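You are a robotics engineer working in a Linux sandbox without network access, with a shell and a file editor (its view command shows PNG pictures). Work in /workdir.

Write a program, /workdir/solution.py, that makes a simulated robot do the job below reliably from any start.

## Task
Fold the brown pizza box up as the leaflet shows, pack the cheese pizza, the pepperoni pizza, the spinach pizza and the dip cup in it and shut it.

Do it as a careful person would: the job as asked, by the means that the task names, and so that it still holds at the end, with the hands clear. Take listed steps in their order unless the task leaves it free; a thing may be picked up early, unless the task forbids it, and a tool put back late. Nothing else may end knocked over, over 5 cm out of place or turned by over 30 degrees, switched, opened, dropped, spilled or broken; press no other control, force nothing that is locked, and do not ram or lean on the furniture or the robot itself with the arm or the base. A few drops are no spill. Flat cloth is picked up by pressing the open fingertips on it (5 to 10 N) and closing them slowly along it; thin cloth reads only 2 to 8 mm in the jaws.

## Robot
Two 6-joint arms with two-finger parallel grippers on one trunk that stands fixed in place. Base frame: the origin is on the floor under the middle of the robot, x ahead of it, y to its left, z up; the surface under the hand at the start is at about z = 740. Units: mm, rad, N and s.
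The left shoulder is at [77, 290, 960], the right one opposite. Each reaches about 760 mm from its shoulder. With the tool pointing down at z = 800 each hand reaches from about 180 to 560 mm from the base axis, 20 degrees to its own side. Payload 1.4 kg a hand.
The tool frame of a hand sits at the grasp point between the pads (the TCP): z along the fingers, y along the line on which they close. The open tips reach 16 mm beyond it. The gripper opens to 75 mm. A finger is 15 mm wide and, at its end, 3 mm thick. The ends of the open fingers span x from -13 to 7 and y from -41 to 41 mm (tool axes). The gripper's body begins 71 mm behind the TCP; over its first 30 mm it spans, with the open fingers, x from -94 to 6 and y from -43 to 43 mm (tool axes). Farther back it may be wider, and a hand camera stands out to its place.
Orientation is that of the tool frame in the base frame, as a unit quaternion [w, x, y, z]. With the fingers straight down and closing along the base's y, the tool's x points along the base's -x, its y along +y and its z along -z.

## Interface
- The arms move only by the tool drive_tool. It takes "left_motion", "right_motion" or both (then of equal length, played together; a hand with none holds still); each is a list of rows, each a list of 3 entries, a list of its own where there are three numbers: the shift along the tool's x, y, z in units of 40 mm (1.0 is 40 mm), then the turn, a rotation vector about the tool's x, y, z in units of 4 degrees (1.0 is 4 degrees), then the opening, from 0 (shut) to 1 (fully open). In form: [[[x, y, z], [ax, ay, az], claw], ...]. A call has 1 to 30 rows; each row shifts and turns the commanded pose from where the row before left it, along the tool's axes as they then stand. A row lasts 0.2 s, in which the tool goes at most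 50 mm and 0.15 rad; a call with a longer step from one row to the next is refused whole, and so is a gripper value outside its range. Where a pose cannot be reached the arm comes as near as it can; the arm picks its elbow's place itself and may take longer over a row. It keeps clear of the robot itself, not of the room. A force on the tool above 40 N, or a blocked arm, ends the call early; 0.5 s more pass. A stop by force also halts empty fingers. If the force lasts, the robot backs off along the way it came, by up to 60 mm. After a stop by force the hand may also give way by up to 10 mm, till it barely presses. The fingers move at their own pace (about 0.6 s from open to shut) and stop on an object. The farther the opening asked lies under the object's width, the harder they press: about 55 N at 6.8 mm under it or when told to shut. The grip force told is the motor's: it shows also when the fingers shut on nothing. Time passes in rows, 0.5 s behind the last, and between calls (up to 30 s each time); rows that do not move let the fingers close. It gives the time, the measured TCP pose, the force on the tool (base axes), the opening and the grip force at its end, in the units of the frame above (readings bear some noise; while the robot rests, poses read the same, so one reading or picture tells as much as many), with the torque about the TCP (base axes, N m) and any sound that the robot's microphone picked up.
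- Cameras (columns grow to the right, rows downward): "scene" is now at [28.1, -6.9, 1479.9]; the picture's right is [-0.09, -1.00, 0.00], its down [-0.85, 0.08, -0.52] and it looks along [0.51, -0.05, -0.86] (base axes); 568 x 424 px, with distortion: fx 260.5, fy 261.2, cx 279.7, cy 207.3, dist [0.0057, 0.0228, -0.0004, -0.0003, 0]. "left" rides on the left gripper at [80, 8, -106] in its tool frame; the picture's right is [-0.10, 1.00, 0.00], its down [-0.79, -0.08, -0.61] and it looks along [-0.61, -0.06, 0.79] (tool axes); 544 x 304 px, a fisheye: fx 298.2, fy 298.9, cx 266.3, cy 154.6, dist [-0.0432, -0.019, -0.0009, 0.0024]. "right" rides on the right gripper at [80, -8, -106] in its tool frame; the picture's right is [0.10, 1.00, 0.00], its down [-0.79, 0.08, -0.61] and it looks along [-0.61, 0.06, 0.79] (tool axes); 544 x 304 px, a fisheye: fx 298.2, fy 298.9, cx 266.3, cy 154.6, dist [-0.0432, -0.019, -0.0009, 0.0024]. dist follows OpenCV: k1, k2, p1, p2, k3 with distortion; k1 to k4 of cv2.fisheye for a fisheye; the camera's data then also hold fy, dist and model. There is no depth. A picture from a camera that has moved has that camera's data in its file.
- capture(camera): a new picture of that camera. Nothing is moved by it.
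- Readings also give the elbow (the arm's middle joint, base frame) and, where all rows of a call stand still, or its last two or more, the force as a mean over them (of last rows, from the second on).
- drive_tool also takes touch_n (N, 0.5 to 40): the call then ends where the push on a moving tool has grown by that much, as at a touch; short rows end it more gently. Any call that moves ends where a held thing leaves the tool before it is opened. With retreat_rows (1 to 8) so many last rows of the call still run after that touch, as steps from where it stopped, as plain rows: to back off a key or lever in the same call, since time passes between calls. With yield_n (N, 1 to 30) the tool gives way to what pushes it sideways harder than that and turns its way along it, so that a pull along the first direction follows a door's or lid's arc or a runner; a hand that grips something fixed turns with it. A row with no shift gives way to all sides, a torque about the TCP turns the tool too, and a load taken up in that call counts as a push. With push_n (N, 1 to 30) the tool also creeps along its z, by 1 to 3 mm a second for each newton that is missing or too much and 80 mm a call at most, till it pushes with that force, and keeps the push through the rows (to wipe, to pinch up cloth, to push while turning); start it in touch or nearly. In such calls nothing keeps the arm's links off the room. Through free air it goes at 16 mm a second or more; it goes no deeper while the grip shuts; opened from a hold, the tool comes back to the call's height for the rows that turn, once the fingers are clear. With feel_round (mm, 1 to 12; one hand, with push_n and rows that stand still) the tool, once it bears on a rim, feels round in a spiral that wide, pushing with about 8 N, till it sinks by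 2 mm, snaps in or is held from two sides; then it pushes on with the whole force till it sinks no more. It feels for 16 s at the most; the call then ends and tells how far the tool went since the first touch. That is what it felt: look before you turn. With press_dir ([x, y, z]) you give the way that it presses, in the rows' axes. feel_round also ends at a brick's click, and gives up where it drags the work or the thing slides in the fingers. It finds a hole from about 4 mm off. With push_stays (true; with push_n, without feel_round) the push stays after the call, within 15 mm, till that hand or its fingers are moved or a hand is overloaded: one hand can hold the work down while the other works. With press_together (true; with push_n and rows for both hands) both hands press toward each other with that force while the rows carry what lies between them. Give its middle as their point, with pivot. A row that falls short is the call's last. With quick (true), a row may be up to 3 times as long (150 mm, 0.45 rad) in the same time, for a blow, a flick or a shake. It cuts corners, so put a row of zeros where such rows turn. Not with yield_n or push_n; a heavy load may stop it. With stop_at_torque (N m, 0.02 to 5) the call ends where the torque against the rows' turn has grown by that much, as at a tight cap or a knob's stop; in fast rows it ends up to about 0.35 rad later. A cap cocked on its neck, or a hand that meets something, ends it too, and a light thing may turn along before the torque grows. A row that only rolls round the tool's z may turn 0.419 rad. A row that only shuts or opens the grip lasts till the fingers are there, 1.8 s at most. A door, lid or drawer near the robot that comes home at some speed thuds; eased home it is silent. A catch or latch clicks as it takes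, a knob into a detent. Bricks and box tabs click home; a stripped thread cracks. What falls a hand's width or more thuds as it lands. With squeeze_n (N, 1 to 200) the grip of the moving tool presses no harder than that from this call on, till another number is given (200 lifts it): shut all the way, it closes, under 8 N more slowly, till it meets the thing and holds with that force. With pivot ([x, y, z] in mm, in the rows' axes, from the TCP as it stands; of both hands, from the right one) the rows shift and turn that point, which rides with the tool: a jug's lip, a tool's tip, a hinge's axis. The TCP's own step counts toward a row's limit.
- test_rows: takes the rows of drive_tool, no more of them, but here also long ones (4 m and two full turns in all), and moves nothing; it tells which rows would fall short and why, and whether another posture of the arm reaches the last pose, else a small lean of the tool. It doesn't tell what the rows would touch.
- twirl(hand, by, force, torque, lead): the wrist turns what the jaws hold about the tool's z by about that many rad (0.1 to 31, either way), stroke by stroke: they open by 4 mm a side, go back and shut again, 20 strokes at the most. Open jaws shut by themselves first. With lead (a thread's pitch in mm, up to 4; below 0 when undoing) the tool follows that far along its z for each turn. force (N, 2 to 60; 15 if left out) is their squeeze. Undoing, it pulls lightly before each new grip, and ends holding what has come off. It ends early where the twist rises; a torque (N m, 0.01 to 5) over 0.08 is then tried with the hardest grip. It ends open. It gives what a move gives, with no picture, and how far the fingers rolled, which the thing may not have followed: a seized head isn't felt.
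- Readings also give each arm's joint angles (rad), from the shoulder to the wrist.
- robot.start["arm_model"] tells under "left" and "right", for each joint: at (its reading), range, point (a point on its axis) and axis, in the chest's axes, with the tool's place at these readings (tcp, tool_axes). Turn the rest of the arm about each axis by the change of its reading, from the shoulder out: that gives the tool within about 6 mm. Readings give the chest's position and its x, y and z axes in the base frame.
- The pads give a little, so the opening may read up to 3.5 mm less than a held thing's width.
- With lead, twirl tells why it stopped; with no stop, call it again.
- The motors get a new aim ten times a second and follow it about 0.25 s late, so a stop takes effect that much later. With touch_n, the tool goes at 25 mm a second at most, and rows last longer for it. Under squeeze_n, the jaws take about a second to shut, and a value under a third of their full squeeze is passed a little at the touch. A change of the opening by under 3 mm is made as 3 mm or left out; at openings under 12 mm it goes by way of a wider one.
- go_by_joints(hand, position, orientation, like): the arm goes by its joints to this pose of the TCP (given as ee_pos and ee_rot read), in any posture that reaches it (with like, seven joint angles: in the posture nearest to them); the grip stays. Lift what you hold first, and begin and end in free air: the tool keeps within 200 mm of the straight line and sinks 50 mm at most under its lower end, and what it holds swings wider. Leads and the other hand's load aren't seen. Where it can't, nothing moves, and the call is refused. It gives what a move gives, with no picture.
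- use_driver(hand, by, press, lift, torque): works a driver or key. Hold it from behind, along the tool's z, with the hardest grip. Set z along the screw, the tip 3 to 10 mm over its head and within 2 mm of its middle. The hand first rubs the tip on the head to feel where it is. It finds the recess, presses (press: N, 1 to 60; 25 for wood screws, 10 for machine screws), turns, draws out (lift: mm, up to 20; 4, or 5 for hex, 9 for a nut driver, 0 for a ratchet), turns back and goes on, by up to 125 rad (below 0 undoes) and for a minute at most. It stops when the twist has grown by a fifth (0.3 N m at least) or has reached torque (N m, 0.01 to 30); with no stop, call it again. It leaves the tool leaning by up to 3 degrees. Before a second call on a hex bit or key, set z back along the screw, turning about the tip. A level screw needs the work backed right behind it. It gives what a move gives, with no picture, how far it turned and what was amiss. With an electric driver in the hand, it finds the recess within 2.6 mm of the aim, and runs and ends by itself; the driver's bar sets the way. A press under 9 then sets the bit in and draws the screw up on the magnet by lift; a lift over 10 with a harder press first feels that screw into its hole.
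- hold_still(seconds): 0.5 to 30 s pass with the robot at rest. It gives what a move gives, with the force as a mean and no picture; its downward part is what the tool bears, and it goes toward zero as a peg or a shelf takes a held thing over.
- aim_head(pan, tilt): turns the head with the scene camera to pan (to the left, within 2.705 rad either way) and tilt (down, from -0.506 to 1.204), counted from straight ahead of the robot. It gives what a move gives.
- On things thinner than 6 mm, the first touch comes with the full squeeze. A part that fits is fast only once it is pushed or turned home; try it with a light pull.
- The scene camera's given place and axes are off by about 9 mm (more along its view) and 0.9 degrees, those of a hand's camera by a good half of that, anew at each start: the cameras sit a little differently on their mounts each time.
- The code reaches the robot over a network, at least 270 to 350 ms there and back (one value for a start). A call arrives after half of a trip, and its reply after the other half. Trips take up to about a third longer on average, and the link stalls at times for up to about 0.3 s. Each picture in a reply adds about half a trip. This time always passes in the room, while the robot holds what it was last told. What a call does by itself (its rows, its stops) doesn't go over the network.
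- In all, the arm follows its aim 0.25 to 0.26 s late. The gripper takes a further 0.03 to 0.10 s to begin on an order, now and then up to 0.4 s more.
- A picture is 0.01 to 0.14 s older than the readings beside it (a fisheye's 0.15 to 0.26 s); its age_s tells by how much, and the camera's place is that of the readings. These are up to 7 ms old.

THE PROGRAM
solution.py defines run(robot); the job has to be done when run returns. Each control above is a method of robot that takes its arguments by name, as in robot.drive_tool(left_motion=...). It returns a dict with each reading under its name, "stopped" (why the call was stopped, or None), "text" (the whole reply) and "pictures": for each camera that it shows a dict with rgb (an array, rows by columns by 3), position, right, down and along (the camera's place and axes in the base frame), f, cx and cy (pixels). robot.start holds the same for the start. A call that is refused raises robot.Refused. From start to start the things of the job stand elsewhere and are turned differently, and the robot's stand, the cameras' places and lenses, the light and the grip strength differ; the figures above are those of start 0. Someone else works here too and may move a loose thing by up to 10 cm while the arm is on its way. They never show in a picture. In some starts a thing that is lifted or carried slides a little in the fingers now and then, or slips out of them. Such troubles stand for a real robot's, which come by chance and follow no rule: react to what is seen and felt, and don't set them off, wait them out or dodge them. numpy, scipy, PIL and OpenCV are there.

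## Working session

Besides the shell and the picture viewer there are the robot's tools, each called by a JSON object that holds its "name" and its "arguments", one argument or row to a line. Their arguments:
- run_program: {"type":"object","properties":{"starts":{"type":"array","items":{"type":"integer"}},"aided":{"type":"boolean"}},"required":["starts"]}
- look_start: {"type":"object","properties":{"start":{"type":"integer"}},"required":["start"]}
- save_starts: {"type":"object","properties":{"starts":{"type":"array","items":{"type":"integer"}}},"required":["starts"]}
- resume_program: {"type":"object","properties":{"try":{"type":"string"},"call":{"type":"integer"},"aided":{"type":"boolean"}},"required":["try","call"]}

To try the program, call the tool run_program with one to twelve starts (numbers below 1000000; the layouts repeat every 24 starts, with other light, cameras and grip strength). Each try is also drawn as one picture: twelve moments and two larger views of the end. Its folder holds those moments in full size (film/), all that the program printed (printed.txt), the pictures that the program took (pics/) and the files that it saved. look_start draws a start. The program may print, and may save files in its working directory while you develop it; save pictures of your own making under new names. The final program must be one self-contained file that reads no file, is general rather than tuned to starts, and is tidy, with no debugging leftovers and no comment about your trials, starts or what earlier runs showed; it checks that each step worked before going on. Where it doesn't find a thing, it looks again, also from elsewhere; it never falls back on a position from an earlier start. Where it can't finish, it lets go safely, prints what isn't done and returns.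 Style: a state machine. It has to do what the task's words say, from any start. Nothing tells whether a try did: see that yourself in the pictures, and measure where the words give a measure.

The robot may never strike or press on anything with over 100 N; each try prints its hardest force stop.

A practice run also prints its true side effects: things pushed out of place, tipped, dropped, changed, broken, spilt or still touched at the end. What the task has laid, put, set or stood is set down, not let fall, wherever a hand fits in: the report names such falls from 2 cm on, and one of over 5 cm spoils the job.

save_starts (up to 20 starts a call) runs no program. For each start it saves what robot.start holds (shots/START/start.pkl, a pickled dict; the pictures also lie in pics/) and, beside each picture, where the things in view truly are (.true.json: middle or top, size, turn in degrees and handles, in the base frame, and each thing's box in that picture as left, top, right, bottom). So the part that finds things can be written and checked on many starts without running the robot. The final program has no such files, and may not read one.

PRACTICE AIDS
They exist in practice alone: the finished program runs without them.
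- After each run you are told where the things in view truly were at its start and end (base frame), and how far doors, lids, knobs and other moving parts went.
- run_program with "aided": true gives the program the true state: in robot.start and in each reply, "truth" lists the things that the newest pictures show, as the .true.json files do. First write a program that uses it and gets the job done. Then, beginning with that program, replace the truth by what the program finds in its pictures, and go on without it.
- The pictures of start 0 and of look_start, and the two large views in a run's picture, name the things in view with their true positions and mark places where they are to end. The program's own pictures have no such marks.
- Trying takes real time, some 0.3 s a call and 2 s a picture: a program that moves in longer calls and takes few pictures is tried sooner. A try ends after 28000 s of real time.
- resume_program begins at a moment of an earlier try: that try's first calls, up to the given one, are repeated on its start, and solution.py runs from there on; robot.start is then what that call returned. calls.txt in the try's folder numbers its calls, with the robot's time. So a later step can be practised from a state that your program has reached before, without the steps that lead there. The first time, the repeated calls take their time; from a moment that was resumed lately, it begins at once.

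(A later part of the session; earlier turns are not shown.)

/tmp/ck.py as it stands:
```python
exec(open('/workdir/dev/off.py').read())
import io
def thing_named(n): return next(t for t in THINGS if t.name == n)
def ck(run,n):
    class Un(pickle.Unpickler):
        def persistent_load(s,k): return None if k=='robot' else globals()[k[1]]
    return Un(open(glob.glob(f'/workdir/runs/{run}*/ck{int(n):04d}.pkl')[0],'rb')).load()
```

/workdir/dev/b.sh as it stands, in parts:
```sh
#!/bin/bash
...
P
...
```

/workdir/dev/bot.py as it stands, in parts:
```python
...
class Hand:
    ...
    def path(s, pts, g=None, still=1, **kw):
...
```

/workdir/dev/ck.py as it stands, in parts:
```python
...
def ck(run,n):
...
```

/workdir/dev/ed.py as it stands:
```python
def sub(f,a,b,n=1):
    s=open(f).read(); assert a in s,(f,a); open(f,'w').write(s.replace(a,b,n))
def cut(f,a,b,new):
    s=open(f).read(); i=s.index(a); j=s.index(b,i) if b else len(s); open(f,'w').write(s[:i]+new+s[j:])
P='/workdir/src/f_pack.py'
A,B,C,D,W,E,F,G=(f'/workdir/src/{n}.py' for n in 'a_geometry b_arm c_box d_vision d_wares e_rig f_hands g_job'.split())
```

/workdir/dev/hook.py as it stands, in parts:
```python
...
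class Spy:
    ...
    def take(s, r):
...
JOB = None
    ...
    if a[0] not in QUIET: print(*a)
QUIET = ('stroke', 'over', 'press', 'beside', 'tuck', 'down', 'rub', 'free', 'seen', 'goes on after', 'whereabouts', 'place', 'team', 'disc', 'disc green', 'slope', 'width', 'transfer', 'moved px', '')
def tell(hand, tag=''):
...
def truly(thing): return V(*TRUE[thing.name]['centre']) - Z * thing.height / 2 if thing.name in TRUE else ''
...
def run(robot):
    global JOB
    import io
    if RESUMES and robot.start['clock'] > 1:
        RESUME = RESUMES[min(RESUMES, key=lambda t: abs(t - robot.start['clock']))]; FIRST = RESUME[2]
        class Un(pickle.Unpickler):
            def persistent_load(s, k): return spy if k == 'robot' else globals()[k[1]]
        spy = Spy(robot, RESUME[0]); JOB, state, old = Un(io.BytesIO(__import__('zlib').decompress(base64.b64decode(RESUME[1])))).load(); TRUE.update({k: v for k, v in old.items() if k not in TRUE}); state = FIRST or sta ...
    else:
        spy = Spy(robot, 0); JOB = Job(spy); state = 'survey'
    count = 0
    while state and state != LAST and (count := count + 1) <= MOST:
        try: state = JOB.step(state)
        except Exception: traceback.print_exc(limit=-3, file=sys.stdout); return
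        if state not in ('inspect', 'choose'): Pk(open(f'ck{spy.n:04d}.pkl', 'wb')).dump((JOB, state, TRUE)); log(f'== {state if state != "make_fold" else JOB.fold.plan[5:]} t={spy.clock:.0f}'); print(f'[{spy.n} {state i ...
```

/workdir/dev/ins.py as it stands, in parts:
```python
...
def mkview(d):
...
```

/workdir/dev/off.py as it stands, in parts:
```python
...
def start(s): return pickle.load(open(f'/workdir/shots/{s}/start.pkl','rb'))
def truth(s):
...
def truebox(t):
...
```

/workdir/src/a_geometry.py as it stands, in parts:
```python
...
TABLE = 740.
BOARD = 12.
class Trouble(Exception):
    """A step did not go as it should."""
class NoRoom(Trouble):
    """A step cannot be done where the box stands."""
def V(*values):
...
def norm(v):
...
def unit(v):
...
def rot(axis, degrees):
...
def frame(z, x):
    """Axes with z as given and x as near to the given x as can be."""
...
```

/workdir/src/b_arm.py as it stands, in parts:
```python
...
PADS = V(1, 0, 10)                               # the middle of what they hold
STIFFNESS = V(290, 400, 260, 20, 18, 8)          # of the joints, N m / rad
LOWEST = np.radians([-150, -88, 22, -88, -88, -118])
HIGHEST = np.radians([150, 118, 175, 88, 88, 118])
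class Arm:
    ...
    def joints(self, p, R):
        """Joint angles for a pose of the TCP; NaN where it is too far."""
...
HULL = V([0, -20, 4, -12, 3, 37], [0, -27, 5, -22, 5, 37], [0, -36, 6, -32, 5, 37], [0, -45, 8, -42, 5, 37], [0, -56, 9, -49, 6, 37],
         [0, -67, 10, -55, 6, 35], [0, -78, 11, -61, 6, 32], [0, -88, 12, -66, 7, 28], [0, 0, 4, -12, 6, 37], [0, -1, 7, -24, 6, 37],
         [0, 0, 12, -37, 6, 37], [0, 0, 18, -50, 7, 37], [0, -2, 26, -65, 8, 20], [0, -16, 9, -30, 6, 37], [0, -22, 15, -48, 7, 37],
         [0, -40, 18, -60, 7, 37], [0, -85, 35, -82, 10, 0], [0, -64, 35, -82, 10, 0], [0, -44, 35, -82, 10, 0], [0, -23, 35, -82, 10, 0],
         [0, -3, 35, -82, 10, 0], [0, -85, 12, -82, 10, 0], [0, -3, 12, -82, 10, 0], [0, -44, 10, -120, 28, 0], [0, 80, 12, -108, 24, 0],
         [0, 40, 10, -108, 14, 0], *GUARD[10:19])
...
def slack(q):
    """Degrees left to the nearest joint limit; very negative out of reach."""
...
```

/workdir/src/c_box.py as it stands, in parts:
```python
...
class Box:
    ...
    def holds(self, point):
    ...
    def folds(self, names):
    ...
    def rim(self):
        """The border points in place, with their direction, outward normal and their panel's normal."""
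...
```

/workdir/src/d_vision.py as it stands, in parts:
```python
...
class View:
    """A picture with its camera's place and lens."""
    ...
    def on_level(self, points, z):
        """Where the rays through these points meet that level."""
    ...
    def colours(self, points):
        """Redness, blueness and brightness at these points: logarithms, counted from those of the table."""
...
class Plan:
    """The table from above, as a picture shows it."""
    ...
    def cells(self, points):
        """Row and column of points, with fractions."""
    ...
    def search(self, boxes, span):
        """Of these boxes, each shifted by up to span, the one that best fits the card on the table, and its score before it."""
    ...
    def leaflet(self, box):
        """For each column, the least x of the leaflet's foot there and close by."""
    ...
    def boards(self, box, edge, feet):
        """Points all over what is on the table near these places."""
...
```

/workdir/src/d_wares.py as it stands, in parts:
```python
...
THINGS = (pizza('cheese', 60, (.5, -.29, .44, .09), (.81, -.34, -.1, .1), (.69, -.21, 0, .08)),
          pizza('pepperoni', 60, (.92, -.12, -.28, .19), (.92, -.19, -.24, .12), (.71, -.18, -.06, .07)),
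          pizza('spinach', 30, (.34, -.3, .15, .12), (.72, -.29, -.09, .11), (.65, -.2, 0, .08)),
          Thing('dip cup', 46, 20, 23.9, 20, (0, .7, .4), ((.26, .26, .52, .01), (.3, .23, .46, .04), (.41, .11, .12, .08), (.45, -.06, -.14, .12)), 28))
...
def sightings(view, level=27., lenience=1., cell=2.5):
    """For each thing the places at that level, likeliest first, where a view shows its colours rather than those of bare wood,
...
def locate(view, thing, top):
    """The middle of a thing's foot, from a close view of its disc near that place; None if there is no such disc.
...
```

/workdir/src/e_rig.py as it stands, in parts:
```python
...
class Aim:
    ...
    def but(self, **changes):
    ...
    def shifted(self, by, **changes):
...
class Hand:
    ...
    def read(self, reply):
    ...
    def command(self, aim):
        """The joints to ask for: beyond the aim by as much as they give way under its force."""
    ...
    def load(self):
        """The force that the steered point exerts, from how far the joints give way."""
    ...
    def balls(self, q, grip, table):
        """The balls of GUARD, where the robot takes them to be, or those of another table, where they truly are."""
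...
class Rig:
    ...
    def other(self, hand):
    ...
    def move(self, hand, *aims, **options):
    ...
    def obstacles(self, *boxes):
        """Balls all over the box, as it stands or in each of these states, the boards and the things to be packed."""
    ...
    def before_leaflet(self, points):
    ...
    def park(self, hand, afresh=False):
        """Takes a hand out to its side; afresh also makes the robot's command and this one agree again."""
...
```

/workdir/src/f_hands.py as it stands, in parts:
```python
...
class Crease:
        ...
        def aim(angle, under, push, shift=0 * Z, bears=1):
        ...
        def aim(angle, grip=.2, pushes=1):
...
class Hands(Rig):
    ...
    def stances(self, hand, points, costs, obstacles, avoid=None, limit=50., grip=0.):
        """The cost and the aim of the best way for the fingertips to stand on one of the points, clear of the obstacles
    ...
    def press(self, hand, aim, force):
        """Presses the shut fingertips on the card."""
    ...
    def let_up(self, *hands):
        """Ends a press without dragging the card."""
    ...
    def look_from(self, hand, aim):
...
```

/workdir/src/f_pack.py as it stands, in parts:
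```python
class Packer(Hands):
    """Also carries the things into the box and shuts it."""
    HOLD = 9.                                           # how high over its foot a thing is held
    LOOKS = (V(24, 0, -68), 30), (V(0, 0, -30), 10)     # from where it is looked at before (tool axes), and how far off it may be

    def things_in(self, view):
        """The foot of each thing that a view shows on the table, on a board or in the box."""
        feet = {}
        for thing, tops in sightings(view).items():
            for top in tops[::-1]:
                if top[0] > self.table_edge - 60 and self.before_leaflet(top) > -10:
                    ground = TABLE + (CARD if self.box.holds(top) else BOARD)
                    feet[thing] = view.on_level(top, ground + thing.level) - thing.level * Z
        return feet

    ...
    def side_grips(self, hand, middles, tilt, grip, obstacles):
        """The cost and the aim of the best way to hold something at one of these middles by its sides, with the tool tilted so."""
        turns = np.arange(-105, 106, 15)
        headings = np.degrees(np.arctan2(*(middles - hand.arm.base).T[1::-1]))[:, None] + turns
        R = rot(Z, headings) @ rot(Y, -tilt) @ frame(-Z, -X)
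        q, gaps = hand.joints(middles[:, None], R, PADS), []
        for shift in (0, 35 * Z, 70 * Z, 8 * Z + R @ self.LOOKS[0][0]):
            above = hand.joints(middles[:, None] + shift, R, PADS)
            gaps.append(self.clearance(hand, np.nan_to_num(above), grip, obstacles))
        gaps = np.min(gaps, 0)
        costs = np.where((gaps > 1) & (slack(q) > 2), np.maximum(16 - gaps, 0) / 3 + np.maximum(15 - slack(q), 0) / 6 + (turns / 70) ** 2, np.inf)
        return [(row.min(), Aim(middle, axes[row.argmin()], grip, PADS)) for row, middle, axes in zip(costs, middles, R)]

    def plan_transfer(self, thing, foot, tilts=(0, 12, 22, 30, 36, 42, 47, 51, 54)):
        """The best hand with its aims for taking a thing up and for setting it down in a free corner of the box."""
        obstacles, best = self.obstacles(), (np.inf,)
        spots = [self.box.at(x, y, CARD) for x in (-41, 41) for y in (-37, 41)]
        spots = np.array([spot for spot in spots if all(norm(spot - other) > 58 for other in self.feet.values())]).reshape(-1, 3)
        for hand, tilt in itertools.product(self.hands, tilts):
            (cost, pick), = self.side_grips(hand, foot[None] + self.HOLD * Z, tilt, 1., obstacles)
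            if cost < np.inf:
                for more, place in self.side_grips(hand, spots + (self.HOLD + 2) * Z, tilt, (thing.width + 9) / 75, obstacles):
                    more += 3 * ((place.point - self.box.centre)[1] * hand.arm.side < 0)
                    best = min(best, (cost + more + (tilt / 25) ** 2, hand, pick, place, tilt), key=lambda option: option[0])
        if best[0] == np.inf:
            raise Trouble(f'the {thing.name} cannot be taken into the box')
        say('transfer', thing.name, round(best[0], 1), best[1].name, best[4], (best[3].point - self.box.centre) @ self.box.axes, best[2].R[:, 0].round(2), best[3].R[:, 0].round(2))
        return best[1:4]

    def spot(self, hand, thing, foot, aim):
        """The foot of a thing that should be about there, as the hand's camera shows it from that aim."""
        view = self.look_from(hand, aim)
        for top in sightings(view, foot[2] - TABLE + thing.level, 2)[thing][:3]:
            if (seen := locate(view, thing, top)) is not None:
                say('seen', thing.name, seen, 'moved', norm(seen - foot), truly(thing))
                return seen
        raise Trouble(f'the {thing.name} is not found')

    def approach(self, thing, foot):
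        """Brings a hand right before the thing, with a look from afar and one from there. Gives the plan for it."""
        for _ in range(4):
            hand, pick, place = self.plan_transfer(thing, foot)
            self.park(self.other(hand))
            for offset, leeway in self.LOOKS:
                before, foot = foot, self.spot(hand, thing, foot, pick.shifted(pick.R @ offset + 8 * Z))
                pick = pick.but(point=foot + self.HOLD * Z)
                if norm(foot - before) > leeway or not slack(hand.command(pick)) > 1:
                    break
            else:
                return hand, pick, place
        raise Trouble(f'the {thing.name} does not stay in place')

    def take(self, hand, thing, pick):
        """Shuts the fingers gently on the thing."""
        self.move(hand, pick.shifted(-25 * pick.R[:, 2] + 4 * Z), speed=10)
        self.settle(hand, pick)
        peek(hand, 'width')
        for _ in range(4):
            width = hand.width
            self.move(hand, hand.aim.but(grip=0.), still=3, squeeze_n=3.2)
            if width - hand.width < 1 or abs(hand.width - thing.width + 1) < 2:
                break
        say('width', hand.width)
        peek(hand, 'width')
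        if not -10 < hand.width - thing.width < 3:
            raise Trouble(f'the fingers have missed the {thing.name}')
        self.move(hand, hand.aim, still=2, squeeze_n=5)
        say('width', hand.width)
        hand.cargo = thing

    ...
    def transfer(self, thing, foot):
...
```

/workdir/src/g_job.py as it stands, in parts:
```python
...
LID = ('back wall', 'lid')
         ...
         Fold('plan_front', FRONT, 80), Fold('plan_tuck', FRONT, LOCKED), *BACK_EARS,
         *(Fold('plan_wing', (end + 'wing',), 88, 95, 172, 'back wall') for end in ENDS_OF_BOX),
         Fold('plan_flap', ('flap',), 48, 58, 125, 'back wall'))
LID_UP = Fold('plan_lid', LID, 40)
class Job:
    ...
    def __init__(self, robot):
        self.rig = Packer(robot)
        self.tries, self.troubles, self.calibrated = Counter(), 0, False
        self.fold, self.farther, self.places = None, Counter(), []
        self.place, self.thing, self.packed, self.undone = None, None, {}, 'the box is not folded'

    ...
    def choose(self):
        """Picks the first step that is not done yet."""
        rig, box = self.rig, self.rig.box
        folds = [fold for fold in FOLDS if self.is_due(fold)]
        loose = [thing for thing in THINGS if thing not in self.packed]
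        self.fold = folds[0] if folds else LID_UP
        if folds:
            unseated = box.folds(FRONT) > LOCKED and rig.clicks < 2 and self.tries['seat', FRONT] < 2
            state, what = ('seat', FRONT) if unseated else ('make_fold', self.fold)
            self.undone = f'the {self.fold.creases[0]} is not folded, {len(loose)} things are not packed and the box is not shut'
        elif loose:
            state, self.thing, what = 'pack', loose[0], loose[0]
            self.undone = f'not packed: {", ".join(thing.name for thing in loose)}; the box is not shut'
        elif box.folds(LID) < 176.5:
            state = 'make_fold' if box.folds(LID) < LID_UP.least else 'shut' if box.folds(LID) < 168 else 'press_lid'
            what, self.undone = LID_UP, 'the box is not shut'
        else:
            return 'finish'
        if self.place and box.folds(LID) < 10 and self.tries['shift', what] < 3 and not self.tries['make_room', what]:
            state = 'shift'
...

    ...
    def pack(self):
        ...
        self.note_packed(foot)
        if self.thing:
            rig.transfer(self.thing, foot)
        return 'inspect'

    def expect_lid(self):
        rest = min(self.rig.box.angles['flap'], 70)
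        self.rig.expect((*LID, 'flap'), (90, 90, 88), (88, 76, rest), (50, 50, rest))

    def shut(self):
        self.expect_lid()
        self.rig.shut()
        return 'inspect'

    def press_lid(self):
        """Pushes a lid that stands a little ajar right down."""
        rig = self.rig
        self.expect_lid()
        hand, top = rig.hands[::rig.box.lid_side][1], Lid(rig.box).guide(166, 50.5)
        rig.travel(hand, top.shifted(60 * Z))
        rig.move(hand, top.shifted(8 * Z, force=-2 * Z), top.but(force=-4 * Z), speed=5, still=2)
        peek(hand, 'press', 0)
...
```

View /tmp/m.png

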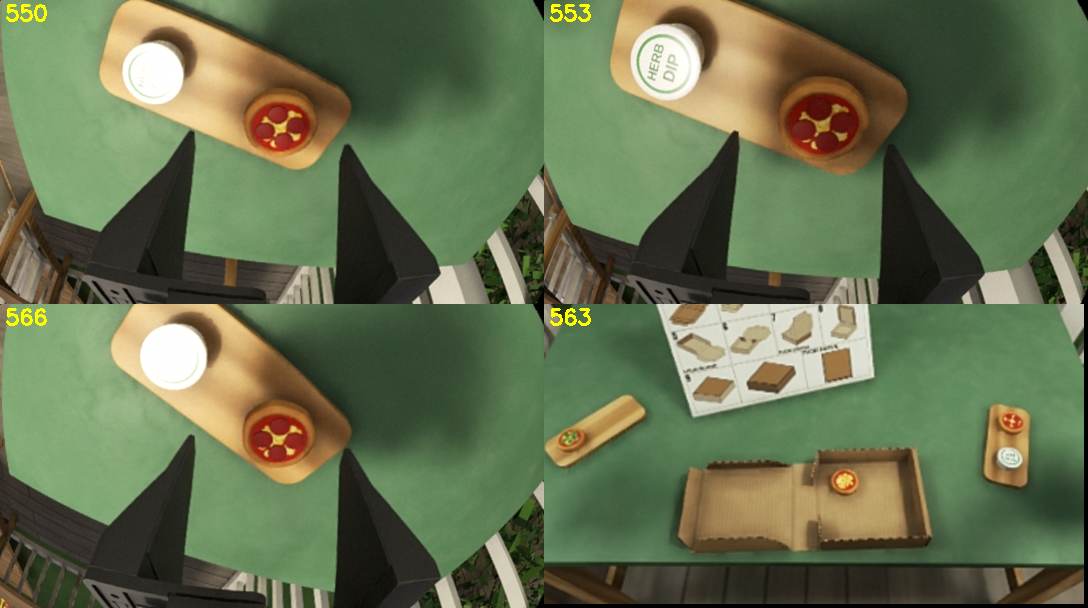

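```bash
cd /workdir; cat > /tmp/a.py <<'E'
exec(open('/workdir/dev/ck.py').read())
say=print
job,state,T=ck('088_start11',547); rig=job.rig; th=job.thing; foot=rig.feet.pop(th)
hand,pick,place=rig.plan_transfer(th,foot); print(foot,hand.errors)
for f in (foot,V(572.7,-387.8,752),V(578.4,-392,752)):
  pick=pick.but(point=f+9*Z)
  for a in [pick.shifted(pick.R@o+8*Z) for o,_ in rig.LOOKS]+[pick.shifted(29*Z),pick]:
    q=hand.command(a); print(a.point,np.degrees(q),slack(q).round())
for n in (550,553,566):
  d=json.load(open(glob.glob(f'/workdir/runs/088_start11/pics/{n}_right.json')[0])) if glob.glob(f'/workdir/runs/088_start11/pics/{n}_right.json') else None
  v=pickle.load(open(f'/workdir/runs/088_start11/view{n:04d}.pkl','rb')); R=v['R']@hand.mount[1].T; p=v['p']-R@hand.mount[0]; print(n,p+R@PADS,np.degrees(hand.joints(p,R,0*Z)))
E
python3 /tmp/a.py; sed -n '60,109p' src/b_arm.py | grep -n -A8 "def slack"; grep -n "^55[0-6]\|^56[4-9]" runs/088_start11/calls.txt | tr '\n' ' '
```

```text
transfer pepperoni pizza 1.5 right 0 [-41. -37.  14.] [-0.1  1.   0. ] [-0.7 -0.7  0. ]
[ 565. -385.  752.] [-0.8  0.3  1.1  4.3 -0.4 -3.4 13.   4.3  0.1  0.1 -0.3 -0.8]
[ 562.7 -361.1  837. ] [-11.7  62.2  39.3  73.    0.4  75.3] 15.0
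[ 565. -385.  799.] [-14.3  66.4  39.7  68.3   0.4  72.8] 18.0
[ 565. -385.  790.] [-14.3  66.7  41.1  66.6   0.4  72.8] 19.0
[ 565. -385.  761.] [-14.3  68.4  44.3  61.6   0.4  72.8] 22.0
[ 570.4 -363.9  837. ] [-11.8  66.9  30.1  77.5   0.4  75.2] 8.0
[ 572.7 -387.8  799. ] [-14.4  71.   30.4  72.9   0.4  72.7] 8.0
[ 572.7 -387.8  790. ] [-14.4  71.1  32.5  70.9   0.4  72.7] 10.0
[ 572.7 -387.8  761. ] [-14.4  72.2  36.8  65.4   0.4  72.7] 15.0
[ 576.1 -368.1  837. ] [-12.2   nan   nan   nan   nan   nan] -999.0
[ 578.4 -392.   799. ] [-14.6   nan   nan   nan   nan   nan] -999.0
[ 578.4 -392.   790. ] [-14.6  77.1  20.3  77.    0.4  72.4] -2.0
[ 578.4 -392.   761. ] [-14.6  76.4  28.4  69.6   0.4  72.4] 6.0
550 [ 553.2 -353.   833.3] [-10.9  57.9  48.1  68.4   0.7  74.9]
553 [ 566.7 -379.4  798.7] [-13.5  65.2  41.9  66.6   0.7  73.3]
566 [ 540.4 -354.7  832.1] [-10.9  57.8  48.7  68.1   0.4  59.9]
48:def slack(q):
49-    """Degrees left to the nearest joint limit; very negative out of reach."""
50-    return np.nan_to_num(np.degrees(np.minimum(q - LOWEST, HIGHEST - q).min(-1)), nan=-999)
550:550 1671.9 s capture 551:551 1674.9 s drive_tool 552:552 1676.3 s drive_tool 553:553 1676.7 s capture 554:554 1679.6 s drive_tool 555:555 1682.1 s drive_tool 556:556 1684.3 s drive_tool 564:564 1703.1 s drive_tool 565:565 1704.6 s drive_tool 566:566 1705.0 s capture 567:567 1709.4 s drive_tool 568:568 1711.9 s drive_tool 569:569 1714.1 s drive_tool 
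```

```bash
cd /workdir; sed -n '1,75p' src/d_vision.py | grep -n -A12 "def colours\|def on_level\|^def sample"; cat > dev/ncc.py <<'E'
exec(open('/workdir/dev/ins.py').read().split("if __name__")[0])
import re
res=[]
for d in sorted(glob.glob('/workdir/runs/088_start*')):
    L=open(d+'/detail.txt').read().split('\n')
    for i,l in enumerate(L):
        if ' transfer ' in l:
            s=next((x for x in L[i:i+6] if ' seen ' in x),None)
            if not s: continue
            n=int(s.split()[0][1:]); th=next(t for t in THINGS if t.name in s); foot=V(*map(float,re.search(r'\[(.*?)\]',s)[1].split()))
            if not os.path.exists(f'{d}/view{n+3:04d}.pkl'): continue
            a,b=(mkview(pickle.load(open(f'{d}/view{k:04d}.pkl','rb'))) for k in (n,n+3))
            if not b.fisheye: continue
            top=foot+th.level*Z
            def ncc(off):
                grid=np.stack(np.meshgrid(*[np.arange(-38.,39)]*2,[0],indexing='ij'),-1)[:,:,0]
                pa,pb=(cv2.GaussianBlur(v.colours(t+grid).astype(np.float32),(0,0),1.2) for v,t in ((a,top),(b,top+off)))
                m=cv2.matchTemplate(pb,pa[10:-10,10:-10],cv2.TM_CCOEFF_NORMED); return m.max(),np.array(np.unravel_index(m.argmax(),m.shape))-10
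            sc,sh=ncc(0*Z); neg=max(ncc(V(x,y,0))[0] for x,y in ((22,0),(-22,0),(0,22),(0,-22),(40,0),(0,40),(-40,0),(0,-40)))
            res.append(f'{d[-2:].strip("t")}{th.name[0]} {sc:.2f}/{neg:.2f} {sh[0]},{sh[1]}')
print(' | '.join(res))
E
python3 dev/ncc.py
```

```text
5:def sample(image, uv):
6-    """An image's values at a row or a table of places."""
7-    uv = np.asarray(uv, np.float32)
8-    if uv.ndim == 2:
9-        return sample(image, np.r_[uv, [(0, 0)]][None])[0, :-1]
10-    return cv2.remap(image, uv[..., 0], uv[..., 1], cv2.INTER_LINEAR, borderMode=cv2.BORDER_REPLICATE)
11-
12-
13-def is_green(log_rgb):
14-    red, green, blue = np.moveaxis(log_rgb, -1, 0)
15-    return (green - red > .11) & (green - blue > .05)
16-
17-
--
58:    def on_level(self, points, z):
59-        """Where the rays through these points meet that level."""
60-        ray = points - self.p
61-        return self.p + ray * (z - self.p[2]) / np.minimum(ray[..., 2:], -1e-3)
62-
63-    def anchor(self, old, new):
64-        """Moves the camera along with the box, where that turns out to lie elsewhere."""
65-        turn = rot(Z, new.yaw - old.yaw)
66-        self.p, self.R = new.centre + turn @ (self.p - old.centre), turn @ self.R
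67-
68-    def shows(self, points, margin=4):
69-        uv = self.project(points)
70-        ahead = unit(points - self.p) @ self.R[:, 2] > .3
0c 0.84/0.21 0,0 | 0p 0.89/0.38 0,-1 | 0s 0.82/0.27 0,1 | 0d 0.77/0.34 0,-2 | 11c 0.90/0.22 0,1 | 11p 0.94/0.48 6,-4 | 11s 0.95/0.24 0,3 | 11d 0.83/0.37 0,-2 | 12c 0.93/0.34 -1,3 | 12p 0.87/0.34 -1,-2 | 12s 0.88/0.22 0,1 | 12s 0.85/0.25 -1,2 | 12d 0.94/0.47 0,-3 | 14c 0.96/0.47 0,1 | 14p 0.90/0.36 -1,-2 | 14s 0.92/0.26 0,0 | 14d 0.95/0.38 -1,-2 | 2c 0.88/0.34 0,3 | 2p 0.95/0.39 0,-3 | 2p 0.94/0.36 0,-1 | 2s 0.93/0.19 0,3 | 2d 0.94/0.37 0,-2 | 20c 0.96/0.31 0,-1 | 20p 0.93/0.41 0,-3 | 20p 0.92/0.40 -1,-3 | 20p 0.91/0.37 -1,0 | 20p 0.92/0.39 -1,-3 | 20p 0.92/0.42 0,-3 | 3c 0.90/0.30 -1,2 | 3p 0.92/0.37 0,-2 | 3s 0.91/0.24 3,1 | 3s 0.92/0.22 5,2 | 3s 0.91/0.26 6,2 | 3s 0.92/0.23 5,2 | 4c 0.79/0.31 0,0 | 4p 0.95/0.45 0,-3 | 4s 0.95/0.18 1,0 | 4s 0.95/0.18 2,0 | 4s 0.97/0.18 2,0 | 4s 0.96/0.18 3,0 | 4s 0.96/0.18 3,0 | 5c 0.93/0.33 0,3 | 5p 0.87/0.35 -1,-2 | 5s 0.89/0.29 -1,3 | 5d 0.94/0.35 0,-2 | 6c 0.72/0.33 0,1 | 6p 0.97/0.35 0,-2 | 6s 0.94/0.24 -1,2 | 6d 0.97/0.44 0,-2 | 8c 0.90/0.28 0,1 | 8c 0.97/0.25 0,0 | 8p 0.93/0.41 0,-1 | 8s 0.92/0.24 -1,1 | 8d 0.93/0.38 0,-2 | 9c 0.89/0.32 0,2 | 9c 0.88/0.30 0,2 | 9p 0.83/0.42 0,-2 | 9s 0.93/0.33 -1,3 | 9d 0.84/0.31 0,-2
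```

```bash
cd /workdir; python3 - <<'E'
import re,glob
for kind in ('side','wing','flap'):
  out=[]
  for d in sorted(glob.glob('/workdir/runs/088_start*')):
    L=open(d+'/detail.txt').read().split('\n')
    for i,l in enumerate(L):
        if '==' in l: step=l.split()[2]
        if ' over ' in l and step==kind:
            o=re.findall(kind+r"': (-?\d+)",l); got=next((x for x in L[i:] if ' got ' in x),'got ?').split('got ')[1].split()[0]
            if o and max(map(int,o))>60: out.append(f'{max(map(int,o))}>{got}')
  print(kind,*out)
E
```

```text
side 147>92/93 150>92/92 146>91/92 149>91/91 147>94/94 147>90/90 147>93/94 149>92/91 150>95/95 148>92/91 147>93/93 147>90/90 147>93/93 151>93/93 147>93/93 148>94/94 148>95/94 152>94/94 147>93/93 149>93/93 148>94/94 149>93/92 148>94/94 149>95/94
wing 172>103/104 172>105/104 168>104/102 172>104/104 172>103/104 172>105/104 172>103/104 172>105/104 172>104/104 172>104/104 172>102/104 172>105/104 172>103/104 158>97/95 172>103/104 172>105/104 172>103/104 172>105/104 172>103/104 88>55/52 172>104/104 172>103/104 161>99/98 172>104/104 172>104/104
flap 111>66/66 115>68/68 110>67/66 116>70/69 112>67/66 116>69/69 119>72/71 112>68/67 119>72/70 110>67/66 116>68/69 118>70/70
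```

```bash
cd /workdir; cat > /tmp/e.py <<'E'
exec(open('/workdir/dev/ed.py').read())
sub(B,"[-150, -88, 22,","[-150, -88, 30,")
sub(G,"88, 95, 172, 'back wall')","88, 89, 168, 'back wall')")
sub(G,"48, 58, 125","48, 53, 125")
open(W,'a').write('''

def drift(earlier, view, top):
    """How far aside a later view shows the thing with this top; None if it is not within a centimetre."""
    grid = top + np.dstack([*np.mgrid[-38:39, -38:39], np.zeros((77, 77))])
    before, now = (cv2.GaussianBlur(each.colours(grid).astype(np.float32), (0, 0), 1.2) for each in (earlier, view))
    match = cv2.matchTemplate(now, before[10:-10, 10:-10], cv2.TM_CCOEFF_NORMED)
    say('drift', match.max(), np.unravel_index(match.argmax(), match.shape))
    return V(*np.unravel_index(match.argmax(), match.shape), 10) - 10 if match.max() > .6 else None
''')
sub(P,"    LOOKS = (V(24, 0, -68), 30), (V(0, 0, -30), 10)     # from where it is looked at before (tool axes), and how far off it may be\n","    AFAR, NEAR = V(24, 0, -68), V(0, 0, -30)            # from where it is looked at before, in tool axes\n")
sub(P,"self.LOOKS[0][0]","self.AFAR")
sub(P,'''on a board or in the box."""
''','''on a board or in the box, but not in another one's place there."""
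''')
sub(P,'''                if top[0] > self.table_edge - 60 and self.before_leaflet(top) > -10:
''','''                taken = any(other is not thing and self.box.holds(foot) and norm((top - foot)[:2]) < 38 for other, foot in self.feet.items())
                if top[0] > self.table_edge - 60 and self.before_leaflet(top) > -10 and not taken:
''')
cut(P,"    def spot(self","    def take(self",'''    def approach(self, thing, foot):
        """Brings a hand right before the thing, with a look from afar and one from there. Gives the plan for it."""
        for _ in range(4):
            hand, pick, place = self.plan_transfer(thing, foot)
            self.park(self.other(hand))
            view = self.look_from(hand, pick.shifted(pick.R @ self.AFAR + 8 * Z))
            seen = (locate(view, thing, top) for top in sightings(view, foot[2] - TABLE + thing.level, 2)[thing][:3])
            before, foot = foot, next((spot for spot in seen if spot is not None), None)
            if foot is None:
                raise Trouble(f'the {thing.name} is not found')
            say('seen', thing.name, foot, 'moved', norm(before - foot), truly(thing))
            pick = pick.but(point=foot + self.HOLD * Z)
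            near = pick.shifted(pick.R @ self.NEAR + 8 * Z)
            if norm(foot - before) < 30 and min(slack(hand.command(aim)) for aim in (pick, near)) > 0:
                shift = drift(view, self.look_from(hand, near), foot + thing.level * Z)
                if shift is not None:
                    foot = foot + shift
                    if min(slack(hand.command(aim.shifted(shift))) for aim in (pick, near)) > -1:
                        return hand, pick.shifted(shift), place
        raise Trouble(f'the {thing.name} does not stay in place')

''')
sub('/workdir/dev/hook.py',"'moved px', ''","'moved px', 'drift', 'upright', ''")
E
python3 /tmp/e.py; sed -n 40,100p dev/dry.py
```

```text
def dry(n,first=None):
    global sightings,locate,Plan,COST
    T=truth(n); fake=Fake(n); job=Job(fake); fake.bind(job); rig=job.rig; job.calibrated=True
    v=View(fake.start['pictures']['scene']); rig.box=truebox(T['brown pizza box'])
    feet={t:V(*T[t.name]['centre'][:2],752) for t in THINGS if t.name in T}
    class P(Plan0):
        def __init__(s,view):
            s.view=v; s.green=np.ones(s.GRID.shape[:2],bool)
            for a,b in ((0,2),(1,3)):
                p,q=(V(*T[THINGS[k].name]['centre'][:2]) for k in (a,b)); u=unit(q-p); d=s.GRID[...,:2]-(p+q)/2
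                s.green&=(abs(d@u)>100)|(abs(d@u[::-1].__mul__([1,-1]))>42)
            s.bare=s.green
        table_edge=lambda s: edge
        leaflet=lambda s,b: leaf
    edge=Plan0(v).table_edge(); leaf=np.where(abs(Plan0.GRID[0,:,1]+20)<260,np.maximum(Plan0(v).leaflet(rig.box),605),1000); Plan=P
    Packer.things_in=lambda s,view: dict(feet)
    sightings=lambda view,level,k=0: {t:[f] for t,f in feet.items()}
    locate=lambda view,thing,top: top
    def inspect(self):
        for h in rig.hands: rig.park(h)
        rig.box=rig.box.folded(rig.outcomes[1 if len(rig.outcomes[0])==3 and 'lid' in rig.outcomes[0] else -1]); feet.update({t:f for t,f in rig.feet.items() if rig.box.holds(f)}); self.note_table(v)
        vs=[]
        for _ in range(2*bool(rig.outcomes[-1])*(not os.environ.get('NOLOOK'))):
            h,a=rig.vantage(self.fold.creases,vs)
            rig.look_from(h,a); rig.park(h); vs.append(copy.copy(h.lens_at(a)))
        if rig.box.folds(FRONT)>LOCKED: rig.clicks=2; rig.box=rig.box.folded({e+m:90 for e in('near ','far ') for m in('side','front ear')})
        rig.outcomes=[{}]; return 'choose'
    Job.inspect=inspect
    def low(s,hand,way):
        w=LOWERED(s,hand,way); out.append(f'h{hand.arm.pose(w)[0][:,2].max()-760:.0f}'); return w
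    Rig.lowered=low
    for h in rig.hands: rig.park(h)
    state='inspect'; out=[]; t0=time.time()
    while state:
        COST=''; fake.guard=99
        if first and state not in ('inspect','choose','shift'):
            if first in (state,job.fold.plan[5:] if state=='make_fold' else ''): first=None
            else:
                keep=Hands.team,Hands.bend,Hands.vantage,Hands.look_from,Packer.transfer; Hands.team=lambda *a,**k:(); Hands.bend=Hands.look_from=lambda *a,**k:None; Hands.vantage=lambda *a:(rig.hands[0],rig.hands[0].aim)
                Packer.transfer=lambda s,t,f: s.feet.update({t:s.box.at(0,0,3)})
                getattr(job,state)(); state=job.inspect(); Hands.team,Hands.bend,Hands.vantage,Hands.look_from,Packer.transfer=keep; continue
        try: new=getattr(job,state)()
        except Trouble as e:
            out.append(f'!!{state}: {e}'); 
            if LOUD: traceback.print_exc(limit=-3)
            if state in('inspect','shift') or len(out)>40: break
            for h in rig.hands: h.cargo=None
            rig.withdraw(); new='inspect'; out.append('')
            if state=='pack': job.note_packed(rig.box.at(0,0)); job.packed={t:(s if norm(s[:2])>1 else V(0,500,0)) for t,s in job.packed.items()}
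        if state not in('inspect','choose','finish'): out.append(f'{job.fold.plan[5:] if state=="make_fold" else state}{COST}'+(str(rig.box.centre[:2]) if state=='shift' else ''))
        if fake.guard<9: out.append(f'GUARD{fake.guard:.0f}')
        state=new
    print(n,edge,' '.join(out),f't={fake.t:.0f} cpu={time.time()-t0:.0f}',flush=True)
Plan0=Plan; LOWERED=Rig.lowered
if __name__=='__main__':
    for n in sys.argv[1:]: dry(int(n),os.environ.get('FIRST'))
```

```bash
cd /workdir; sed -i 's/global sightings,locate,Plan,COST/global sightings,locate,drift,Plan,COST/; s/    locate=lambda view,thing,top: top/    locate=lambda view,thing,top: top; drift=lambda *a: 0*Z/' dev/dry.py; export OMP_NUM_THREADS=1; (NOLOOK=1 python3 dev/dry.py 19 1 > /tmp/d1.txt 2>&1 &) ; NOLOOK=1 python3 dev/dry.py 17 5; sleep 20; cat /tmp/d1.txt
```

```text
The box is folded, packed and shut.
17 346.0 shift[395. -84.] side5.2 side3.4 ear1.6 ear2.8 front3.1 tuck1.7 ear3.9 ear2.5 wing3.6 wing3.4 flap1.6 shift[448. -84.] h62 pack(6.3,36) h65 pack(7.7,42) !!pack: the spinach pizza cannot be taken into the box  pack h65 pack(2.8,22) lid5.0 shut t=1102 cpu=83
The box is folded, packed and shut.
5 330.0 shift[395. -84.] side4.3 side3.4 ear1.6 ear2.8 front3.1 tuck1.7 ear3.9 ear2.5 wing3.6 wing3.4 flap1.6 shift[432. -84.] h59 pack(4.4,30) h67 pack(0.0,0) h63 pack(8.0,42) h67 pack(2.7,12) lid5.0 shut t=1145 cpu=79
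The box is folded, packed and shut.
19 330.0 shift[ 395. -156.] side4.3 side3.4 ear1.8 ear3.0 front3.2 tuck1.7 ear3.6 ear2.0 wing4.5 wing3.2 flap1.9 shift[ 432. -138.] h56 pack(1.2,12) h67 pack(2.8,0) h63 pack(4.6,30) h63 pack(2.4,30) lid5.6 shut t=1141 cpu=71
The box is folded, packed and shut.
1 278.0 shift[390. -30.] side4.4 side3.4 ear1.3 ear3.6 front2.7 tuck1.7 ear3.7 ear3.3 wing3.4 wing5.0 flap1.8 h59 pack(0.1,0) h64 pack(0.6,0) h62 pack(2.2,0) h67 pack(2.2,0) lid4.7 shut t=1106 cpu=64
```

```bash
cd /workdir; python3 - <<'E'
exec(open('/workdir/dev/off.py').read())
for s in range(24):
    T=truth(s); r=[]
    for t in THINGS:
        if t.name in T:
            c=V(*T[t.name]['centre']); d=min(np.hypot(c[0]-60,c[1]-y) for y in (300,-300)); r.append((round(d),t.name[:4],c[:2].tolist()))
    print(s,max(r),end='; ')
print({k:(v['centre'],v.get('yaw')) for k,v in truth(17).items() if 'box ' not in k})
E
cp shots/17/pics/000_scene.png /tmp/m.png; sed -n '/^class Plan/,$p' src/d_vision.py
```

```text
0 (473, 'spin', [528.0, 368.0]); 1 (470, 'chee', [494.0, 480.0]); 2 (622, 'chee', [681.0, 343.0]); 3 (502, 'spin', [466.0, 595.0]); 4 (564, 'pepp', [594.0, -483.0]); 5 (633, 'spin', [686.0, 393.0]); 6 (528, 'pepp', [588.0, -313.0]); 7 (578, 'dip ', [638.0, -296.0]); 8 (545, 'pepp', [603.0, -350.0]); 9 (563, 'spin', [569.0, 541.0]); 10 (445, 'dip ', [496.0, -388.0]); 11 (562, 'chee', [599.0, 459.0]); 12 (545, 'chee', [571.0, 489.0]); 13 (481, 'pepp', [462.0, -565.0]); 14 (572, 'spin', [631.0, 269.0]); 15 (415, 'dip ', [380.0, -564.0]); 16 (633, 'pepp', [681.0, -421.0]); 17 (723, 'spin', [773.0, 417.0]); 18 (471, 'dip ', [500.0, -469.0]); 19 (511, 'pepp', [553.0, -434.0]); 20 (615, 'spin', [674.0, 325.0]); 21 (483, 'dip ', [516.0, -458.0]); 22 (451, 'spin', [413.0, 581.0]);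 23 (526, 'dip ', [528.0, -541.0]); {'brown pizza box': ([476.0, -64.0, 741.0], -14.0), 'cheese pizza': ([675.0, 439.0, 760.0], -103.0), 'pepperoni pizza': ([669.0, -486.0, 760.0], 94.0), 'spinach pizza': ([773.0, 417.0, 760.0], -23.0), 'dip cup': ([588.0, -428.0, 762.0], 54.0)}
class Plan:
    """The table from above, as a picture shows it."""
    CELL = 4.
    CORNER = V(100, -860)
    GRID = np.stack(np.meshgrid(np.arange(100, 1000, CELL), np.arange(-860, 860, CELL), [TABLE], indexing='ij'), -1)[:, :, 0]

    def __init__(self, view):
        self.view = view
        uv = view.project(self.GRID)
        self.rgb = sample(view.rgb, uv).astype(np.float32) + 6
        red, green, blue = np.moveaxis(np.log(self.rgb), -1, 0)
        self.green = is_green(np.log(self.rgb))
        self.card = (red - green > .06) & (red - blue > .3)
        self.bare = self.green | (red - green < .08) & (green < view.table_colour[1] - .1)

    def cells(self, points):
        """Row and column of points, with fractions."""
        return (points[..., :2] - self.CORNER) / self.CELL

    def shadow(self, box):
        """The cells that the box covers in the picture."""
        mask = np.zeros(self.green.shape, np.uint8)
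        for (R, origin), (*_, corners) in zip(box.frames, PANELS.values()):
            ground = self.view.on_level(origin + corners @ R[:, :2].T, TABLE)
            cv2.fillPoly(mask, [(self.cells(ground)[:, ::-1] * 8).round().astype(np.int32)], 1, shift=3)
        return mask

    def search(self, boxes, span):
        """Of these boxes, each shifted by up to span, the one that best fits the card on the table, and its score before it."""
        evidence = (self.card.astype(np.float32) - self.green) * (self.GRID[..., 0] > self.table_edge())
        n, best = int(span / self.CELL), (-np.inf, None)
        for box in boxes:
            inside = self.shadow(box)
            pattern = (inside - 1.5 * (cv2.dilate(inside, np.ones((9, 9))) - inside)).astype(np.float32)
            x, y, w, h = cv2.boundingRect((pattern != 0).astype(np.uint8))
            score = cv2.matchTemplate(np.pad(evidence, n)[y:y + h + 2 * n, x:x + w + 2 * n], pattern[y:y + h, x:x + w], cv2.TM_CCORR)
            shift = (V(*np.unravel_index(score.argmax(), score.shape)) - n) * self.CELL
            best = max(best, (score.max(), box.moved(*(box.centre[:2] + shift), box.yaw)), key=lambda pair: pair[0])
        return best

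    def table_edge(self):
        """The x of the table top's near edge."""
        bright = self.rgb[..., 1] > .7 * np.percentile(self.rgb[..., 1][self.green], 30)
        top = cv2.morphologyEx((self.green & bright).astype(np.uint8), cv2.MORPH_OPEN, np.ones((3, 9)))[:, abs(self.GRID[0, :, 1]) < 520]
        return self.CORNER[0] + (np.percentile(top.argmax(0)[top.any(0)], 30) - .5) * self.CELL

    def things(self, box, edge, size):
        """The cells of whatever else than the box is on the table and at least so many cells wide."""
        x, y = self.GRID[..., 0], self.GRID[..., 1]
        things = ~self.bare & (cv2.dilate(self.shadow(box), np.ones((5, 5))) == 0) & (x > edge + 12) & (abs(y) < 700)
        return cv2.morphologyEx(things.astype(np.uint8), cv2.MORPH_OPEN, np.ones((size, size)))

    def leaflet(self, box):
        """For each column, the least x of the leaflet's foot there and close by."""
        cells = cv2.dilate(self.things(box, 540, 31), np.ones((17, 17))) & self.things(box, 540, 4)
        cells = cv2.dilate(cells, np.ones((1, 17)))
        return np.where(cells.any(0), self.GRID[cells.argmax(0), 0, 0], 1000)

    def room(self, box, edge):
        """For each cell, the distance to the nearest thing on the table other than the box."""
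        return cv2.distanceTransform(1 - self.things(box, edge, 7), cv2.DIST_L2, 5) * self.CELL

    def boards(self, box, edge, feet):
        """Points all over what is on the table near these places."""
        cells = self.GRID[::3, ::3][self.things(box, edge, 9)[::3, ::3] > 0]
        return cells[cdist(cells, feet).min(1) < 80] if len(feet) else cells[:0]
```

View /tmp/m.png

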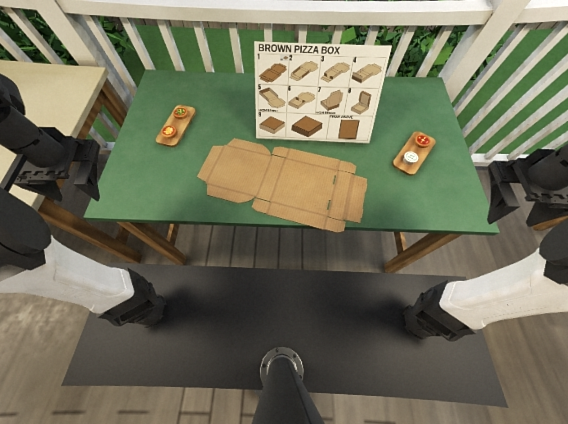

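```bash
cd /workdir; cat > /tmp/a.py <<'E'
exec(open('/workdir/dev/ck.py').read())
say=lambda *a:None
job,state,T=ck('088_start5',460); rig=job.rig; hand=rig.hands[0]; hand.errors*=0; rig.feet={}; rig.leaflet[:]=1000
u=unit(V(713,117,0))
for tilt in (36,42,47,51,54,56,58,60,62):
    best=0
    for d in range(600,740,2):
        foot=hand.arm.base*[1,1,0]+u*d+752*Z
        c=foot-50*u; rig.boards=np.array([c+u*a+np.cross(Z,u)*b-12*Z for a in range(-96,97,12) for b in range(-36,37,12)])
        (cost,pick),=rig.side_grips(hand,foot[None]+9*Z,tilt,1.,rig.obstacles())
        if cost<np.inf: best=d
    R=rot(Y,-tilt)@frame(-Z,-X); foot=hand.arm.base*[1,1,0]+X*620+761*Z; q=hand.joints(foot,R,PADS); c,r=hand.balls(q,1,HULL); h=c[:,2]-r-740
    print(tilt,best,h.min().round(),HULL[h.argmin()%len(HULL)],(c[h.argmin()]-foot).round())
E
python3 /tmp/a.py
```

```text
36 630 33.0 [  0.   0.   4. -12.   6.  37.] [-12.  41.  18.]
42 656 32.0 [   0.   80.   12. -108.   24.    0.] [-138.   12.   35.]
47 676 20.0 [   0.   80.   12. -108.   24.    0.] [-140.   12.   23.]
51 668 10.0 [   0.   80.   12. -108.   24.    0.] [-141.   12.   13.]
54 678 2.0 [   0.   80.   12. -108.   24.    0.] [-142.   12.    5.]
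56 0 -3.0 [   0.   80.   12. -108.   24.    0.] [-142.   12.    0.]
58 0 -7.0 [   0.   80.   12. -108.   24.    0.] [-142.   12.   -4.]
60 0 -12.0 [   0.   80.   12. -108.   24.    0.] [-142.   12.   -9.]
62 0 -17.0 [   0.   80.   12. -108.   24.    0.] [-141.   12.  -14.]
```

```bash
cd /workdir; grep -n -B1 -A3 "class NoRoom\|class Trouble" src/*.py | cut -c1-160; cat > /tmp/e.py <<'E'
exec(open('/workdir/dev/ed.py').read())
open(D,'a').write('''
    def board_under(self, box, edge, foot):
        """Points of the top of the board on which a thing stands, well inside its rim."""
        things = self.things(box, edge, 9)
        _, parts = cv2.connectedComponents(things)
        inside = (parts == parts[tuple(self.cells(foot).round().astype(int))]) & (cv2.erode(things, np.ones((11, 11))) > 0)
        return self.view.on_level(self.GRID[inside], TABLE + BOARD)
''')
sub(P,"raise Trouble(f'the {thing.name} cannot be taken into the box')","raise NoRoom(f'the {thing.name} cannot be taken into the box')")
sub(P,"    def shut(self):",'''    def slide(self, hand, aim, by):
        """Presses on a board at the aim and slides it so far. Gives the arguments that undo this."""
        self.press(hand, aim, 8)
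        self.move(hand, hand.aim.shifted(by, force=4 * unit(by) - 8 * Z), speed=6, still=2)
        self.move(hand, hand.aim.but(point=hand.now().point, force=-8 * Z))
        self.let_up(hand)
        return hand, aim.shifted(by), -by

    def pull(self, foot, spots):
        """Draws a board nearer, by one of these spots in line with the thing on it."""
        hand = min(self.hands, key=lambda hand: norm(foot - hand.arm.base))
        way = unit((hand.arm.base - foot) * [1, 1, 0])
        costs = norm(spots - foot - 100 * way) / 10 + np.where(cdist(spots, list(self.feet.values()) + [foot]).min(1) < 45, np.inf, 0)
        _, aim = self.stances(hand, spots, costs, self.obstacles(), limit=15)
        if aim is None or norm((foot - hand.arm.base)[:2]) < 620:
            raise Trouble('the thing cannot be brought within reach')
        return self.slide(hand, aim, 70 * way)

    def shut(self):''')
sub(G,'''        if self.thing:
            rig.transfer(self.thing, foot)
        return 'inspect'
''','''        try:
            if self.thing:
                rig.transfer(self.thing, foot)
        except NoRoom:
            rig.feet[self.thing] = foot
            return 'pull_board'
        return 'inspect'

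    def pull_board(self):
        rig, foot = self.rig, self.rig.feet[self.thing]
        for hand in rig.hands:
            rig.park(hand)
        self.pulls.append(rig.pull(foot, Plan(rig.view()).board_under(rig.box, rig.table_edge, foot)))
        return 'inspect'

    def put_board_back(self):
        self.rig.slide(*self.pulls[-1])
        self.pulls.pop()
        return 'inspect'
''')
sub(G,'''        elif box.folds(LID) < 176.5:''','''        elif self.pulls and self.tries['put_board_back', len(self.pulls)] < 2:
            state, what = 'put_board_back', len(self.pulls)
        elif box.folds(LID) < 176.5:''')
sub(G,"self.fold, self.farther, self.places = None, Counter(), []","self.fold, self.farther, self.places, self.pulls = None, Counter(), [], []")
sub('/workdir/dev/hook.py',"state = FIRST or state;","state = FIRST or state; JOB.__dict__.setdefault('pulls', []);")
E
python3 /tmp/e.py; cat > /tmp/a.py <<'E'
exec(open('/workdir/dev/ck.py').read())
st=start(17); T=truth(17); v=View(st['pictures']['scene']); pl=Plan(v); box=truebox(T['brown pizza box']); foot=V(773,417,752)
sp=pl.board_under(box,346,foot); print(len(sp),sp.mean(0),sp.min(0),sp.max(0))
class R: start=st
rig=Packer(R); rig.box=box; rig.table_edge=346; rig.leaflet=pl.leaflet(box); rig.boards=pl.boards(box,346,[foot]); rig.slide=lambda h,a,by: print(h.name,a.point,a.R[:,2],by,[slack(h.command(a.shifted(b))) for b in (0*by,by)])
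rig.pull(foot,sp)
try: rig.pull(foot,sp[:0])
except Trouble as e: print(e)
E
python3 /tmp/a.py
```

```text
src/a_geometry.py-18-
src/a_geometry.py:19:class Trouble(Exception):
src/a_geometry.py-20-    """A step did not go as it should."""
src/a_geometry.py-21-
src/a_geometry.py-22-
src/a_geometry.py:23:class NoRoom(Trouble):
src/a_geometry.py-24-    """A step cannot be done where the box stands."""
src/a_geometry.py-25-
src/a_geometry.py-26-
495 [740.1 435.4 752. ] [657.5 401.4 752. ] [822.7 472.2 752. ]
left [677.2 425.  752. ] [ 0.6 -0.2 -0.8] [-69.1 -11.3   0. ] [np.float64(30.89119421199072), np.float64(60.92841012689413)]
the thing cannot be brought within reach
```

```bash
cd /workdir; PEEK=1 dev/b.sh; export OMP_NUM_THREADS=1; (NOLOOK=1 nohup python3 dev/dry.py 0 2 6 8 9 11 12 14 20 22 23 > /tmp/d1.txt 2>&1 &)
```

```text
(no output)
```

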